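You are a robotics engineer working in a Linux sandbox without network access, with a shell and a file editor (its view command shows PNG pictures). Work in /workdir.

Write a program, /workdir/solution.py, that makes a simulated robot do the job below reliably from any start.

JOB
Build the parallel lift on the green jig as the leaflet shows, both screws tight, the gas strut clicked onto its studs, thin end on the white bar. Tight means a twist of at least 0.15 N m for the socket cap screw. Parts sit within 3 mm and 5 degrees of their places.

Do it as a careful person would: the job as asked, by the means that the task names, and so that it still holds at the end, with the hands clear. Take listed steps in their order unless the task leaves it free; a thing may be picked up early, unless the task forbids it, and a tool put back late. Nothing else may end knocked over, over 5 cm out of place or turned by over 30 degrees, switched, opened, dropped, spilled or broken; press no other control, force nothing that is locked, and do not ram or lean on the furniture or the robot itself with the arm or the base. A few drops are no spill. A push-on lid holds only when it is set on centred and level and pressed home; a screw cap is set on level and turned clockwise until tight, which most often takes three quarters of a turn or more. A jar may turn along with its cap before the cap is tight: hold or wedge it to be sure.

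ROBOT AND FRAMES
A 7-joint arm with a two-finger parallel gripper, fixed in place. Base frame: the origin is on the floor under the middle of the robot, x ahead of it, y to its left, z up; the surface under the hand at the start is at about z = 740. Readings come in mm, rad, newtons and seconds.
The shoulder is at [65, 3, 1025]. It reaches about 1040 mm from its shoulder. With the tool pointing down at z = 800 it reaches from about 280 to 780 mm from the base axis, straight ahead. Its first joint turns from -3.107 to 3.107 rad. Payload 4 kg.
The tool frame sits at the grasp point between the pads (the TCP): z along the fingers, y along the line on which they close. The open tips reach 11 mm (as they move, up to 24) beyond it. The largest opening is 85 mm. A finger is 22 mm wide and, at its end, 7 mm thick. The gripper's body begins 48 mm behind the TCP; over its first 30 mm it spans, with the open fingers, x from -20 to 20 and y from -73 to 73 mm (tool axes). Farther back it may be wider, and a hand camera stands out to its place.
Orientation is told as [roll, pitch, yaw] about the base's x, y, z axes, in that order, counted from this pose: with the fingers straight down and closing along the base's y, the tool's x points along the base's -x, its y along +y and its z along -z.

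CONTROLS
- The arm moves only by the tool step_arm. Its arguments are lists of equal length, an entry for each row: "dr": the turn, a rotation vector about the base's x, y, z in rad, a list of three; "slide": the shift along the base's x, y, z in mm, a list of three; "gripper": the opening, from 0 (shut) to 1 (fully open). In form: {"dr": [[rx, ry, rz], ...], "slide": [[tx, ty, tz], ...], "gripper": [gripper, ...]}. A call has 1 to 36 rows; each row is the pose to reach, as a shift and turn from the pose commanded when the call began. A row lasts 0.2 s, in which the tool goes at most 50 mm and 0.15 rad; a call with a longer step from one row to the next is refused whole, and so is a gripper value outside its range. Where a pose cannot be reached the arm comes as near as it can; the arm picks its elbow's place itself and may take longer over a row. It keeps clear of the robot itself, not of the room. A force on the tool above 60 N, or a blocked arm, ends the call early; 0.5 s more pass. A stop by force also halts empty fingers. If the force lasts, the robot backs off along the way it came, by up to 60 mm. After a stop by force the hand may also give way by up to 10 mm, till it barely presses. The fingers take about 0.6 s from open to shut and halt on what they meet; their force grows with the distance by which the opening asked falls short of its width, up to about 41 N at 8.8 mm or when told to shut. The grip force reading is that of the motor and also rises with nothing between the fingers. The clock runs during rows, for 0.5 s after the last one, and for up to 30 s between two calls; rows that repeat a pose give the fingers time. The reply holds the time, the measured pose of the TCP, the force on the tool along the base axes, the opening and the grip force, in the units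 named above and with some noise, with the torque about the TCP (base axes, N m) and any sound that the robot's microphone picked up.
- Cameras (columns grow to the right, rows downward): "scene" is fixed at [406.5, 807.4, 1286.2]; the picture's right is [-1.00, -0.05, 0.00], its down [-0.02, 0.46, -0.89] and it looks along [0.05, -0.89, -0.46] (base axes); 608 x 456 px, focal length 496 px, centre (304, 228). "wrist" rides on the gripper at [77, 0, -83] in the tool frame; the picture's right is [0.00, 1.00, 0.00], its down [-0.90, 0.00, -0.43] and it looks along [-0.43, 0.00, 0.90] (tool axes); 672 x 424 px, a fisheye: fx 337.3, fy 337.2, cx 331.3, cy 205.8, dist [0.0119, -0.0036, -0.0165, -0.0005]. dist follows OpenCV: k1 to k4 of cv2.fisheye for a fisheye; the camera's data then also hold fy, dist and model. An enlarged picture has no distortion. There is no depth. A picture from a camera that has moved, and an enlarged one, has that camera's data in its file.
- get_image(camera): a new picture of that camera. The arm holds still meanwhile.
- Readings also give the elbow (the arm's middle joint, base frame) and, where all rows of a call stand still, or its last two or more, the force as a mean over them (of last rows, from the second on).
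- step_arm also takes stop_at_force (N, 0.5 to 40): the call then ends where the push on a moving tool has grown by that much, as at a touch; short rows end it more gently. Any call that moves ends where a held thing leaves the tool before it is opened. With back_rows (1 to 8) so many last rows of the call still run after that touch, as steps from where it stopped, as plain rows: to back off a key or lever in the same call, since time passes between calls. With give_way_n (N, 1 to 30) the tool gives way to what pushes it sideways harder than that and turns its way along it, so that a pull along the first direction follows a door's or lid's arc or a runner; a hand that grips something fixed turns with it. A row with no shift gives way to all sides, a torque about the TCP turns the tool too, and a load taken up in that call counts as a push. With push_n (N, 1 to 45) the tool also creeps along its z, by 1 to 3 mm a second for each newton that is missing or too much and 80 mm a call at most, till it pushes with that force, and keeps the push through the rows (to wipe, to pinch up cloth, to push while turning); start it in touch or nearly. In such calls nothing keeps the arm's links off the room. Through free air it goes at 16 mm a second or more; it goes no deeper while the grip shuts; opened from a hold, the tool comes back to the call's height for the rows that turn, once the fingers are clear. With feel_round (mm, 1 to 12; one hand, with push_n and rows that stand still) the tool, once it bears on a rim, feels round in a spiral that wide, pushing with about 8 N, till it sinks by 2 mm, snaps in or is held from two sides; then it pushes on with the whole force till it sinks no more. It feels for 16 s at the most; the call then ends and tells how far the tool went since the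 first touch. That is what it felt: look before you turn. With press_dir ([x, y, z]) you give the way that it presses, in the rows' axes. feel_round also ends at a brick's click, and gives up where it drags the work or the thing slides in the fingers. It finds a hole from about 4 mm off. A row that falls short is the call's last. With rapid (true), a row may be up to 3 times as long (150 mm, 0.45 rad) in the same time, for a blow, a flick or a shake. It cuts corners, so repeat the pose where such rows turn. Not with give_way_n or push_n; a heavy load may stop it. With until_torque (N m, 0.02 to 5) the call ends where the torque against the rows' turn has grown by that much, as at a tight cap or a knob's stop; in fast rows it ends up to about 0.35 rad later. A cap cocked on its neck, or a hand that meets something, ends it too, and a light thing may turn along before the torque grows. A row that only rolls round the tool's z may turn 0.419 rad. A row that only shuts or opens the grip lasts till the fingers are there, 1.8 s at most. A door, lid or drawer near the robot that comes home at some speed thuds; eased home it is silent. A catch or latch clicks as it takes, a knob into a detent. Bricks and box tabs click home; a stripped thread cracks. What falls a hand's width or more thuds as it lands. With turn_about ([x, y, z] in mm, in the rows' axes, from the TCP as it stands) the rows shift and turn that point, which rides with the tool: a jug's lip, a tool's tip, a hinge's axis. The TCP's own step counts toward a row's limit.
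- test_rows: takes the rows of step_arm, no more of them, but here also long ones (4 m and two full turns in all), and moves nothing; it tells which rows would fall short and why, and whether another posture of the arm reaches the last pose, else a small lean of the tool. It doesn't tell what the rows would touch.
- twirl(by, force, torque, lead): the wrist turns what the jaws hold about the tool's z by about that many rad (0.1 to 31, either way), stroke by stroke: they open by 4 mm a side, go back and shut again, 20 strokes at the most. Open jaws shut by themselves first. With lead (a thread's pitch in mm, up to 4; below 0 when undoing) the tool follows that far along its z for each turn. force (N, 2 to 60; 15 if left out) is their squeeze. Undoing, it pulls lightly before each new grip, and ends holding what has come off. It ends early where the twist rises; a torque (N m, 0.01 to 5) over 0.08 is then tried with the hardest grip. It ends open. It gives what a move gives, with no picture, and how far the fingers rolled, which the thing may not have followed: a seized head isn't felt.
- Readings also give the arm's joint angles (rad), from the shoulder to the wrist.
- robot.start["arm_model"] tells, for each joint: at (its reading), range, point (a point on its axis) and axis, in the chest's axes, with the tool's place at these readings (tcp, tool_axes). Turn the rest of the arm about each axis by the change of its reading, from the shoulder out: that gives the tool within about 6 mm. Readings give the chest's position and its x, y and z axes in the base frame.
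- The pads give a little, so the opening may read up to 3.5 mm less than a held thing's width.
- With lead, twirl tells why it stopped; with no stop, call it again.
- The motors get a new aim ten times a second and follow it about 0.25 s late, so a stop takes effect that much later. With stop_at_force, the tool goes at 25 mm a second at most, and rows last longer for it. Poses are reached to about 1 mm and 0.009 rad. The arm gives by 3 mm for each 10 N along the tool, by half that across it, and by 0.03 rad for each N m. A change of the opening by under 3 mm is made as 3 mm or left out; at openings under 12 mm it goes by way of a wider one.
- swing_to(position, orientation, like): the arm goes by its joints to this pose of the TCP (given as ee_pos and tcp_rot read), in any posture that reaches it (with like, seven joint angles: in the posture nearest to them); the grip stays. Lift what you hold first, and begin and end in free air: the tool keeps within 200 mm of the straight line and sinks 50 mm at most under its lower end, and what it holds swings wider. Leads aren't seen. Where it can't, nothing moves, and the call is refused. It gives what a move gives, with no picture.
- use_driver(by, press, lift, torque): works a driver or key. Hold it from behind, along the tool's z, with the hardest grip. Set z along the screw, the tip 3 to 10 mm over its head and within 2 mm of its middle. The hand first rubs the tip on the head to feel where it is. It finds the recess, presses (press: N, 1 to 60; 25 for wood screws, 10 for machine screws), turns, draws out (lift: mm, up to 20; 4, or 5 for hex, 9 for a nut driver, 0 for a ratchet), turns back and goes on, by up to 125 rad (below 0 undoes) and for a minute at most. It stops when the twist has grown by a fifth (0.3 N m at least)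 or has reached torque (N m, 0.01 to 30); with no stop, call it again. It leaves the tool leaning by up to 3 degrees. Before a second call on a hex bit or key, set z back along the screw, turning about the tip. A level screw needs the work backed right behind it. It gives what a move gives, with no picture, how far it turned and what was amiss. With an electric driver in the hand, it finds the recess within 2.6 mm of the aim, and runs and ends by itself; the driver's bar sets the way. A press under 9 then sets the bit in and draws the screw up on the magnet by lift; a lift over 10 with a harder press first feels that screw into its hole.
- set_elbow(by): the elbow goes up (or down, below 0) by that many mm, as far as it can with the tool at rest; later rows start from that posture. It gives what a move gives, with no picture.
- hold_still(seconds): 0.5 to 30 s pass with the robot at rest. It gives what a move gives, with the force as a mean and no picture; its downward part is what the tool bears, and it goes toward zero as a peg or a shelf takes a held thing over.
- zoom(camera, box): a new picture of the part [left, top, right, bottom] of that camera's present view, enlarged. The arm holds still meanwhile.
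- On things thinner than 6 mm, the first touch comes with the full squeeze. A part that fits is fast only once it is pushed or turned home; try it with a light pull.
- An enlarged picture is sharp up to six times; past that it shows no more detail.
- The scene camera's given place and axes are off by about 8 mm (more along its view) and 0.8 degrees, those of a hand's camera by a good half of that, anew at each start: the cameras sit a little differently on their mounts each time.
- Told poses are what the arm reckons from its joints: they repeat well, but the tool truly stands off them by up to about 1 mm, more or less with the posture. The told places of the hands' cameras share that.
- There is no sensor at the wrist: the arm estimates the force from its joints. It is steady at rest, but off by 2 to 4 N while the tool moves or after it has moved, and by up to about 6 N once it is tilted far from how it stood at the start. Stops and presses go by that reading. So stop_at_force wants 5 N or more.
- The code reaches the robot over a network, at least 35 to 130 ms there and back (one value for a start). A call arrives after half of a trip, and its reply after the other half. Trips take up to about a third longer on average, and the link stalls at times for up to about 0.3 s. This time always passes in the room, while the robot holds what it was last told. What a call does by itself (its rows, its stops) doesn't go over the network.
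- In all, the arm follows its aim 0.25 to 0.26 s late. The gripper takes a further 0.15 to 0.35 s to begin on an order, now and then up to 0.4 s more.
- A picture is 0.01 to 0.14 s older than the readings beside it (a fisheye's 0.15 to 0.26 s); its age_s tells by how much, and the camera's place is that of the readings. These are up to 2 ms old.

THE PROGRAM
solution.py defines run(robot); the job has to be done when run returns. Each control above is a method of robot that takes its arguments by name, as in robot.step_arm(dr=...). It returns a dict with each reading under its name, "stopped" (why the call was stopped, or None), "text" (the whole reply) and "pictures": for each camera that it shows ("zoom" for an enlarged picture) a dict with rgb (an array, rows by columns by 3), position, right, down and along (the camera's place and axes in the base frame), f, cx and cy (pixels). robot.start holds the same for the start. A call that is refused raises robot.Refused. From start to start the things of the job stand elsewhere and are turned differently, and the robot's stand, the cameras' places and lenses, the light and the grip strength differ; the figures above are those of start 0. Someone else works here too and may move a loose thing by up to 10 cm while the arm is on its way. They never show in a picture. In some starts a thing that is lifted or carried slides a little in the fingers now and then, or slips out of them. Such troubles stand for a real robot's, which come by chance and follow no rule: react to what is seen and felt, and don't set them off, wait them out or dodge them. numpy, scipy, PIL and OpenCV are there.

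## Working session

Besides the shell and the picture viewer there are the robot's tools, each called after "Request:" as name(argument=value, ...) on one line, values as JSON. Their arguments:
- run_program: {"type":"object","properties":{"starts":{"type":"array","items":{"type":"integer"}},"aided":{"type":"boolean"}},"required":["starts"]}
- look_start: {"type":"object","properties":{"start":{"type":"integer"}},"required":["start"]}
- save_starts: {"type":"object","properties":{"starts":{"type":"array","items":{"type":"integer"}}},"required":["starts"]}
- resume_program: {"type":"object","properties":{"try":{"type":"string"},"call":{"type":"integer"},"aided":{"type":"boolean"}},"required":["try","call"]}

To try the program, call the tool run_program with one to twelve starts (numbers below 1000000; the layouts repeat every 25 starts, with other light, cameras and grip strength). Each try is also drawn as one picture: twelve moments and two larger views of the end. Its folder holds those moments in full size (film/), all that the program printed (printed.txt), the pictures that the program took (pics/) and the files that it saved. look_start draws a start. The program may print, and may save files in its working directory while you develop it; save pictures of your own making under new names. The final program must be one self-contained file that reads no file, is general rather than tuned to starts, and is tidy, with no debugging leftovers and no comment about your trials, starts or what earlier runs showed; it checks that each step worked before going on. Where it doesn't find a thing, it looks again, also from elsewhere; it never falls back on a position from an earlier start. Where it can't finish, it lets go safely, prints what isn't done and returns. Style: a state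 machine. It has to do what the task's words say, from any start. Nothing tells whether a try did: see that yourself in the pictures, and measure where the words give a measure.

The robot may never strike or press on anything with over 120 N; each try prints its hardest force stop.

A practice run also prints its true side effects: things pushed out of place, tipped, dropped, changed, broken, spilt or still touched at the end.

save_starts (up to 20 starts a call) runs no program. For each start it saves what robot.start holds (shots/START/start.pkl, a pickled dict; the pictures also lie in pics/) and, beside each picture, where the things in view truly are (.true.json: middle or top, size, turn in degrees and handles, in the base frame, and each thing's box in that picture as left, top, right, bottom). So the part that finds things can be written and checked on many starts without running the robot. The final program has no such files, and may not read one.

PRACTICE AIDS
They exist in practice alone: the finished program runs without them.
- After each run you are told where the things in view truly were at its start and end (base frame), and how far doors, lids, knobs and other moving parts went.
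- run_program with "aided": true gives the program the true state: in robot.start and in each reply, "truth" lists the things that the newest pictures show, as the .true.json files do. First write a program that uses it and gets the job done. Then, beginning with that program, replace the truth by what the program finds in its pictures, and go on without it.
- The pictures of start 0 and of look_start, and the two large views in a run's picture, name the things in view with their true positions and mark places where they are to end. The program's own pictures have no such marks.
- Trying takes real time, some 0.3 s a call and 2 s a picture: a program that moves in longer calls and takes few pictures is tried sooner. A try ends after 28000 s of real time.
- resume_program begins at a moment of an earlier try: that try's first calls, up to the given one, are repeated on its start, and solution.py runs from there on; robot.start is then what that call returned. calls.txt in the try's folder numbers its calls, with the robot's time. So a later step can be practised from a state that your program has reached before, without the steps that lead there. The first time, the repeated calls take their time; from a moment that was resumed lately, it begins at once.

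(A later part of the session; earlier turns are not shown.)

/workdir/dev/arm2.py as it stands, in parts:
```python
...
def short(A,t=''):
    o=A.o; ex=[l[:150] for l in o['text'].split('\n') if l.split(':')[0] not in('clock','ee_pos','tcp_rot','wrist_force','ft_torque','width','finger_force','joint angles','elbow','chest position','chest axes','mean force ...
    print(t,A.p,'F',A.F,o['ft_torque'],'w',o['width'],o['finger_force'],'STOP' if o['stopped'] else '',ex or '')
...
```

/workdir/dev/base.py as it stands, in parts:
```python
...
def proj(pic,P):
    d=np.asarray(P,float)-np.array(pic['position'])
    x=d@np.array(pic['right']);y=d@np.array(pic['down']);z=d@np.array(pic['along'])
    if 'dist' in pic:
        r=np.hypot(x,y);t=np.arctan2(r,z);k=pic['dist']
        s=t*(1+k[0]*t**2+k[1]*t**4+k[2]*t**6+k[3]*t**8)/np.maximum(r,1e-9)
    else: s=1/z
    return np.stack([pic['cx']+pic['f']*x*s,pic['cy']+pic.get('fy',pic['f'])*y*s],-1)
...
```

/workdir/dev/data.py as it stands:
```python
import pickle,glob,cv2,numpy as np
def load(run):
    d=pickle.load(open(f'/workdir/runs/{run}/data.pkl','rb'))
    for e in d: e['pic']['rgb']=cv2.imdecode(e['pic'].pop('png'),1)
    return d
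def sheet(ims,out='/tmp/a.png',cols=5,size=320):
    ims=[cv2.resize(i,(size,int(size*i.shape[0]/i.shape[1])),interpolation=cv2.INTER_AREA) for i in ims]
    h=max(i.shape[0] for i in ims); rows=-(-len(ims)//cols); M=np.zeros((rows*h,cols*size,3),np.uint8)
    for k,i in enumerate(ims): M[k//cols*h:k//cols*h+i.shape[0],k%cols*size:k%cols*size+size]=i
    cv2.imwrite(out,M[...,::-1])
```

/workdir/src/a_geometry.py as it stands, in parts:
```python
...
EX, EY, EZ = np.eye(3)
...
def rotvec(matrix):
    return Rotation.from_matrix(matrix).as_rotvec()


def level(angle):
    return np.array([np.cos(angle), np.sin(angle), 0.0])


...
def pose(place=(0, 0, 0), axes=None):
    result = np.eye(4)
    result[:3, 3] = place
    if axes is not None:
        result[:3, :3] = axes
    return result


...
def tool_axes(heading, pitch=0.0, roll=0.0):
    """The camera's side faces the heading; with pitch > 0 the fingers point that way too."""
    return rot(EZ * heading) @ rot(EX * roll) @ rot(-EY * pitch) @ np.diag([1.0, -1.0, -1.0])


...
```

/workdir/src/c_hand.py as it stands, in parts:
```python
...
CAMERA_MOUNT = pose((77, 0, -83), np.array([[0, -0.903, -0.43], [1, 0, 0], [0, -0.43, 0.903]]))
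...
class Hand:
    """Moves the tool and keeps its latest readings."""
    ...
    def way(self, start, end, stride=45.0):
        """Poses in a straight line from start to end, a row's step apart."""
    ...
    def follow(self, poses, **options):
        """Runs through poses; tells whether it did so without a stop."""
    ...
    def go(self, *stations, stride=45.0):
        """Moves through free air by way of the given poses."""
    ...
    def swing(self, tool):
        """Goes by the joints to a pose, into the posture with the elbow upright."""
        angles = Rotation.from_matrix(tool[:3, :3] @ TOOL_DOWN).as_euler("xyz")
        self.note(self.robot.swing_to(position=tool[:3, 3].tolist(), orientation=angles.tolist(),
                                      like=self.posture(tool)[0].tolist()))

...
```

View /tmp/a.png

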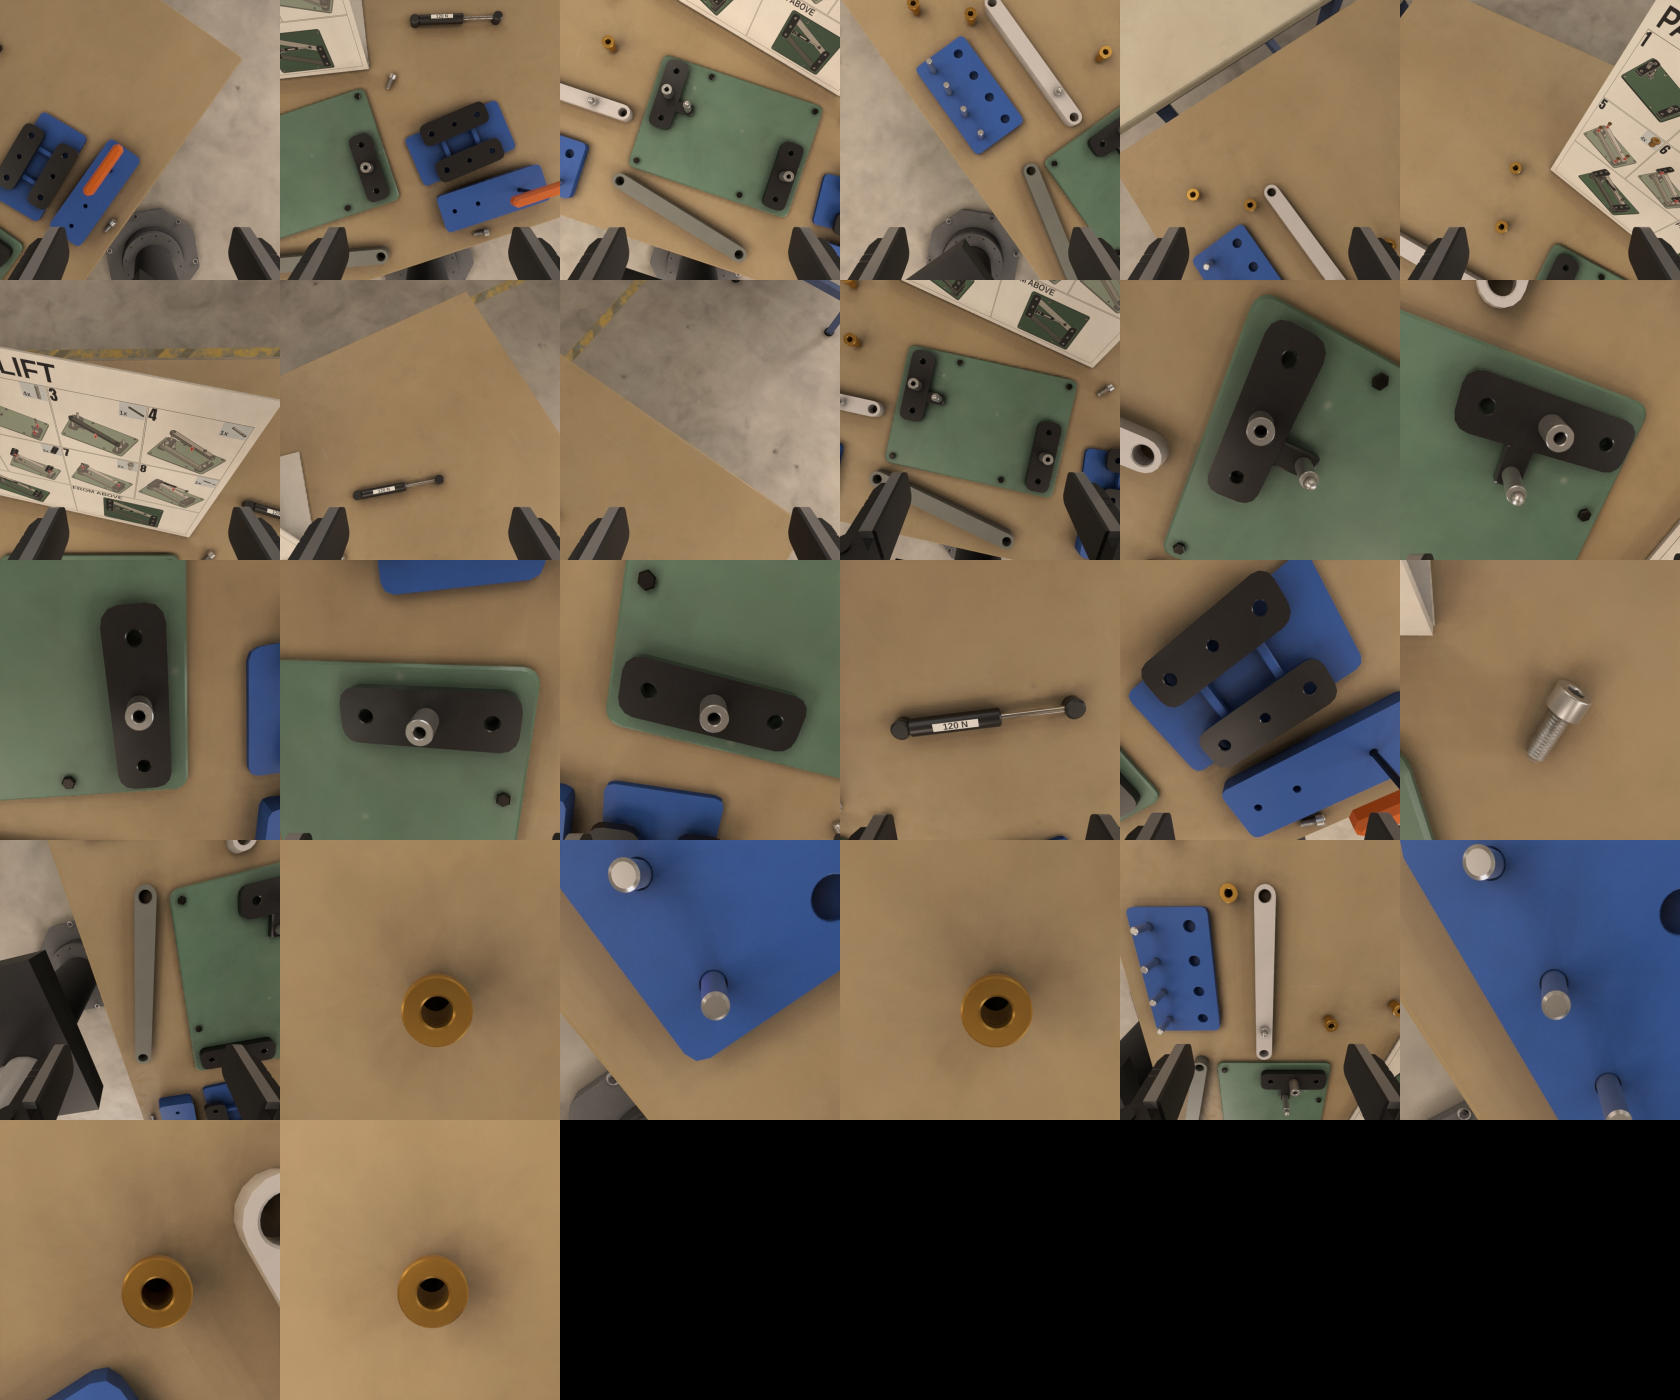

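```bash
cd /workdir; cut -c1-700 runs/020_start17/calls.txt | head -20; python3 - <<'E'
import sys; sys.path.insert(0,'dev')
from data import *
np.set_printoptions(precision=2,suppress=True,linewidth=200)
for r in ('020_start0','020_start2','020_start14'):
    d=load(r); print(r); print(np.array([e['joints'] for e in d[:14:2]]))
E
```

```text
1 8.1 s swing_to
2 11.1 s step_arm
3 11.1 s zoom
4 12.1 s step_arm
020_start0
[[-0.41 -0.28  0.39  2.08  0.21  0.89 -0.24]
 [ 0.   -0.25 -0.23  2.07 -0.12  0.87  0.14]
 [ 0.57  0.41 -0.55  1.53  0.42  0.64 -0.32]
 [-0.2   0.37 -0.28  1.54  0.22  0.6  -0.17]
 [-0.96  0.36 -0.01  1.55 -0.01  0.6   0.01]
 [-0.27  0.72 -0.25  1.38  0.19  1.07 -0.14]
 [-0.66  0.73 -0.15  1.33  0.11  1.09 -0.08]]
020_start2
[[-0.42 -0.28  0.39  2.08  0.21  0.89 -0.23]
 [ 0.16 -0.24 -0.12  2.07 -0.05  0.87  0.06]
 [ 0.64  0.39 -0.43  1.53  0.32  0.62 -0.24]
 [-0.1   0.36 -0.13  1.55  0.1   0.59 -0.08]
 [-0.83  0.35  0.17  1.55 -0.14  0.61  0.11]
 [-0.13  0.68 -0.14  1.44  0.11  1.03 -0.08]
 [-0.52  0.66 -0.02  1.47  0.01  1.01 -0.01]]
020_start14
[[-0.27 -0.3   0.49  2.09  0.28  0.9  -0.31]
 [ 0.31 -0.24 -0.    2.07 -0.01  0.88  0.01]
 [ 0.76  0.37 -0.27  1.54  0.21  0.6  -0.17]
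 [ 0.02  0.35  0.02  1.55  0.01  0.59 -0.01]
 [-0.75  0.36  0.29  1.56 -0.23  0.61  0.19]
 [ 0.11  0.95 -0.02  0.87  0.01  1.32 -0.  ]
 [-0.1   0.86 -0.45  1.13  0.42  1.04  1.26]]
```

```bash
cd /workdir; cat > /tmp/t.py <<'E'

def run(robot):
    H=Hand(robot)
    def cam_at(r,az,z,pitch):
        R=tool_axes(az,pitch); return pose(H.shoulder*[1,1,0]+r*level(az)+EZ*z-R@CAMERA_MOUNT[:3,3],R)
    H.swing(cam_at(500,0,1220,.44)); print(H.joints)
    H.go(cam_at(370,-.95,1180,.44)); print(H.joints,H.place)
    t=cam_at(370,-.32,1180,.44); w=H.way(H.pose,t); print(len(w),t[:3,3])
    print(robot.test_rows(dr=[rotvec(t[:3,:3]@H.pose[:3,:3].T).tolist() for t in w],slide=[(t[:3,3]-H.place).tolist() for t in w],gripper=[1]*len(w))['text'][:400])
    print(H.follow(w)); print(H.reply['text'][:900]); print([k for k in H.reply])
E
cat src/a_geometry.py src/c_hand.py /tmp/t.py > solution.py
```

```text
(no output)
```

Request:
run_program(starts=[17], aided=true)

```text
start 17: the program ran to its end; ended at 12 s after 4 calls; force stops 0; side effects: none; picture: runs/021_start17/film.png
truly, at the start (base frame, mm): ground pivot dowel middle [387.0, 370.0, 769.0], turned -90.0 degrees; flanged bush middle [362.0, 82.0, 753.0], turned -93.0 degrees; ground pivot dowel middle [387.0, 320.0, 769.0], turned -90.0 degrees; flanged bush middle [623.0, 164.0, 753.0], turned 36.0 degrees; ground pivot dowel middle [387.0, 270.0, 769.0], turned -90.0 degrees; flanged bush middle [337.0, 281.0, 753.0], turned -163.0 degrees; ground pivot dowel middle [387.0, 220.0, 769.0], turned -90.0 degrees; flanged bush middle [335.0, 368.0, 753.0], turned 92.0 degrees; plain lift bar middle [372.0, -111.0, 750.0], turned -85.0 degrees; studded lift bar middle [620.0, 332.0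, 760.0], turned 123.0 degrees; lift side plate middle [465.0, -377.0, 760.0], turned 2.0 degrees; lift side plate middle [537.0, -374.0, 760.0], turned 2.0 degrees; socket cap screw middle [696.0, -159.0, 745.0], turned 10.0 degrees; socket cap screw middle [491.0, -235.0, 745.0], turned 173.0 degrees; short gas strut middle [714.0, -390.0, 749.0], turned -80.0 degrees; pin and bush board middle [415.0, 295.0, 747.0], turned -90.0 degrees
truly, at the end (base frame, mm): ground pivot dowel middle [387.0, 370.0, 769.0], turned -90.0 degrees; flanged bush middle [362.0, 82.0, 753.0], turned -93.0 degrees; ground pivot dowel middle [387.0, 320.0, 769.0], turned -90.0 degrees; flanged bush middle [623.0, 164.0, 753.0], turned 36.0 degrees; ground pivot dowel middle [387.0, 270.0, 769.0], turned -90.0 degrees; flanged bush middle [337.0, 281.0, 753.0], turned -163.0 degrees; ground pivot dowel middle [387.0, 220.0, 769.0], turned -90.0 degrees; flanged bush middle [335.0, 368.0, 753.0], turned 92.0 degrees; plain lift bar middle [372.0, -111.0, 750.0], turned -85.0 degrees; studded lift bar middle [620.0, 332.0, 760.0], turned 123.0 degrees; lift side plate middle [465.0, -377.0, 760.0], turned 2.0 degrees; lift side plate middle [537.0, -374.0, 760.0], turned 2.0 degrees; socket cap screw middle [696.0, -159.0, 745.0], turned 10.0 degrees; socket cap screw middle [491.0, -235.0, 745.0], turned 173.0 degrees; short gas strut middle [714.0, -390.0, 749.0], turned -80.0 degrees; t-handle hex key middle [387.0, -439.0, 795.0], turned -89.0 degrees
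[-0.073  0.059 -0.073  1.677  0.005  0.967  0.003]
[-0.443 -0.278  0.372  2.086  0.199  0.881 -0.222] [ 254.8 -273.4 1072.4]
7 [ 378.54608237 -105.59593571 1072.10827314]
would fall short: row 1, 2, 3, 4, 5, 6, 7 (row 1: the arm would meet the robot's body; short by 7.0 mm and 0.017 rad; another posture of the arm reaches the last pose)
False
clock: 11.9
ee_pos: [268.6, -255.1, 1072.1]
tcp_rot: [-0.002, 0.435, 2.253]
wrist_force: [-0.9, 2.3, 0.4]
ft_torque: [-0.28, -0.18, -0.25]
width: 85.2
finger_force: 0.0
joint angles: [-0.457, -0.278, 0.311, 2.087, 0.168, 0.892, -0.188]
elbow: [-43.9, 44.9, 1429.9]
out of reach, approached as far as the arm can: row 1 (row 1: the arm would meet the robot's body; short by 7.0 mm and 0.017 rad)
joints allow a turn about the tool's z of: [0.0, 0.0]
chest position: [-0.1, -0.0, 1024.9]
chest axes: [[1.0, 0.0, 0.0], [0.0, 1.0, 0.0], [0.0, 0.0, 1.0]]
['stopped', 'text', 'clock', 'ee_pos', 'tcp_rot', 'wrist_force', 'ft_torque', 'width', 'finger_force', 'joint angles', 'elbow', 'out of reach, approached as far as the arm can', "joints allow a turn about the tool's z of", 'chest position', 'chest axes', 'truth', 'pictures']
```

```bash
cd /workdir
cd dev; python3 - <<'E'
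from data import *; from base import proj
np.set_printoptions(precision=2,suppress=True,linewidth=200)
for r in ['019_start13']+['020_start%d'%i for i in (0,1,2,4,8,14)]:
    d=load(r); S=[e for e in d if e['tag']=='survey']
    px=np.vstack([e['pic']['rgb'][:400:4,::4].reshape(-1,3) for e in S[:4]]); T=np.median(px,0)
    f=lambda c:np.array([np.log(c+4).mean(),np.log((c[0]+4)/(c[2]+4)),np.log((c[1]+4)**2/(c[0]+4)/(c[2]+4))/2])
    print(r,T,f(T),'bright per view',[int(np.median(e['pic']['rgb'][:400,:,1])) for e in d if e['tag'] in('survey','small')])
    out={}
    for e in S:
        for t in e['truth']:
            n=t['name']; c=np.array([*t['centre'][:2],t['foot_top_z'][1]],float); y=np.radians(t['yaw']); u=np.array([np.cos(y),np.sin(y),0]); v=np.array([-u[1],u[0],0])
            if 'bar' in n: c[2]=760; c+=20*u
            elif n=='lift side plate': c+=22*v
            elif 'bush board' in n or 'key' in n: pass
            else: continue
            q=proj(e['pic'],c)
            if 20<q[0]<650 and 20<q[1]<500: out.setdefault(n[:7],[]).append(f(np.median(e['pic']['rgb'][int(q[1])-2:int(q[1])+3,int(q[0])-2:int(q[0])+3].reshape(-1,3),0))-f(T))
    e=[e for e in d if e['tag']=='jig'][0]; out['jig']=[f(np.median(e['pic']['rgb'][330:350,326:346].reshape(-1,3),0))-f(T)]
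    for e in d:
        if e['tag']=='small' and 'bush' in e['about']['name']:
            a=e['pic']['rgb'][220:480,200:470].reshape(-1,3).astype(float); s=np.log((a[:,0]+4)/(a[:,2]+4)); out.setdefault('bush',[]).append(f(np.median(a[s>np.percentile(s,85)],0))-f(T))
    print('   ',*[f'{k}{np.median(v,0)}' for k,v in sorted(out.items())])
E
```

```text
019_start13 [149. 122.  89.] [4.8  0.5  0.05] bright per view [122, 116, 124, 130, 127, 127, 117, 124, 123, 124, 125, 121, 127, 141]
    bush[-0.56  0.77  0.2 ] jig[-0.28 -0.39  0.14] lift si[-1.06 -0.28 -0.05] pin and[-0.27 -1.28 -0.13] studded[ 0.44 -0.32 -0.06] t-handl[-0.35 -0.04 -0.18]
020_start0 [148. 132. 105.] [4.88 0.33 0.06] bright per view [133, 112, 132, 147, 189, 130, 134, 129, 152, 124, 121, 101, 111, 121, 121]
    bush[-0.55  0.75  0.2 ] jig[-0.25 -0.42  0.15] lift si[-0.99 -0.29 -0.05] pin and[-0.39 -1.3  -0.11] plain l[-0.17 -0.3   0.01] studded[ 0.38 -0.31 -0.05] t-handl[-0.16  1.09 -0.01]
020_start1 [155. 128. 104.] [4.88 0.39 0.01] bright per view [138, 109, 117, 150, 192, 133, 138, 116, 135, 84, 94, 102, 125, 121, 133]
    bush[-0.54  0.87  0.24] jig[-0.23 -0.28  0.17] lift si[-1.27 -0.11 -0.02] pin and[-0.35 -1.2  -0.08] plain l[-0.21 -0.19  0.02] studded[ 0.36 -0.19 -0.01] t-handl[-0.47 -0.22 -0.09]
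020_start2 [142. 120.  93.] [4.79 0.41 0.04] bright per view [116, 103, 124, 150, 182, 138, 133, 121, 127, 88, 78, 113, 128, 125, 121]
    bush[-0.45  0.8   0.22] jig[-0.23 -0.36  0.16] lift si[-1.08 -0.23 -0.04] pin and[-0.31 -1.28 -0.1 ] plain l[-0.19 -0.26  0.01] studded[ 0.38 -0.27 -0.03] t-handl[-0.3   1.21  0.03]
020_start4 [143. 128. 104.] [4.85 0.31 0.05] bright per view [133, 115, 127, 141, 178, 140, 140, 142, 148, 122, 111, 122, 82, 128, 137]
    bush[-0.5   0.87  0.22] jig[-0.17 -0.3   0.16] lift si[-1.09 -0.2  -0.05] pin and[-0.27 -1.22 -0.09] plain l[-0.14 -0.17  0.02] studded[ 0.44 -0.2  -0.04]
020_start8 [183. 162. 128.] [5.08 0.35 0.06] bright per view [166, 150, 152, 177, 233, 166, 169, 155, 167, 135, 143, 154, 139, 143, 150]
    bush[-0.46  0.82  0.21] jig[-0.27 -0.3   0.16] lift si[-1.15 -0.18 -0.05] pin and[-0.32 -1.22 -0.07] plain l[-0.14 -0.19  0.02] studded[ 0.35 -0.21 -0.04] t-handl[-0.31  1.26  0.04]
020_start14 [141. 130. 124.] [ 4.91  0.12 -0.02] bright per view [136, 111, 126, 155, 178, 138, 166, 144, 140, 118, 140, 128, 124, 130, 97]
    bush[-0.48  0.89  0.25] jig[-0.3  -0.26  0.2 ] lift si[-1.12 -0.11  0.02] pin and[-0.29 -1.18 -0.04] plain l[-0.14 -0.14  0.04] studded[ 0.4  -0.13  0.01]
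```

```bash
cd /workdir/dev; python3 - <<'E'
from data import *
ims=[]
for r in ['020_start1','020_start14','020_start4']:
    d=load(r); k=[i for i,e in enumerate(d) if e['tag']=='small']
    L=[d[0],d[1],d[2],d[9],d[k[0]],d[k[1]]]
    ims+=[e['pic']['rgb'] for e in L]
    for e in L:
        a=np.log(cv2.GaussianBlur(e['pic']['rgb'].astype(np.float32),(0,0),1)+4); s=a[...,0]-a[...,2]
        ims.append(cv2.applyColorMap(np.clip((s+.1)*255/.9,0,255).astype(np.uint8),cv2.COLORMAP_TURBO)[...,::-1])
sheet(ims,cols=6,size=260)
E
```

```text
(no output)
```

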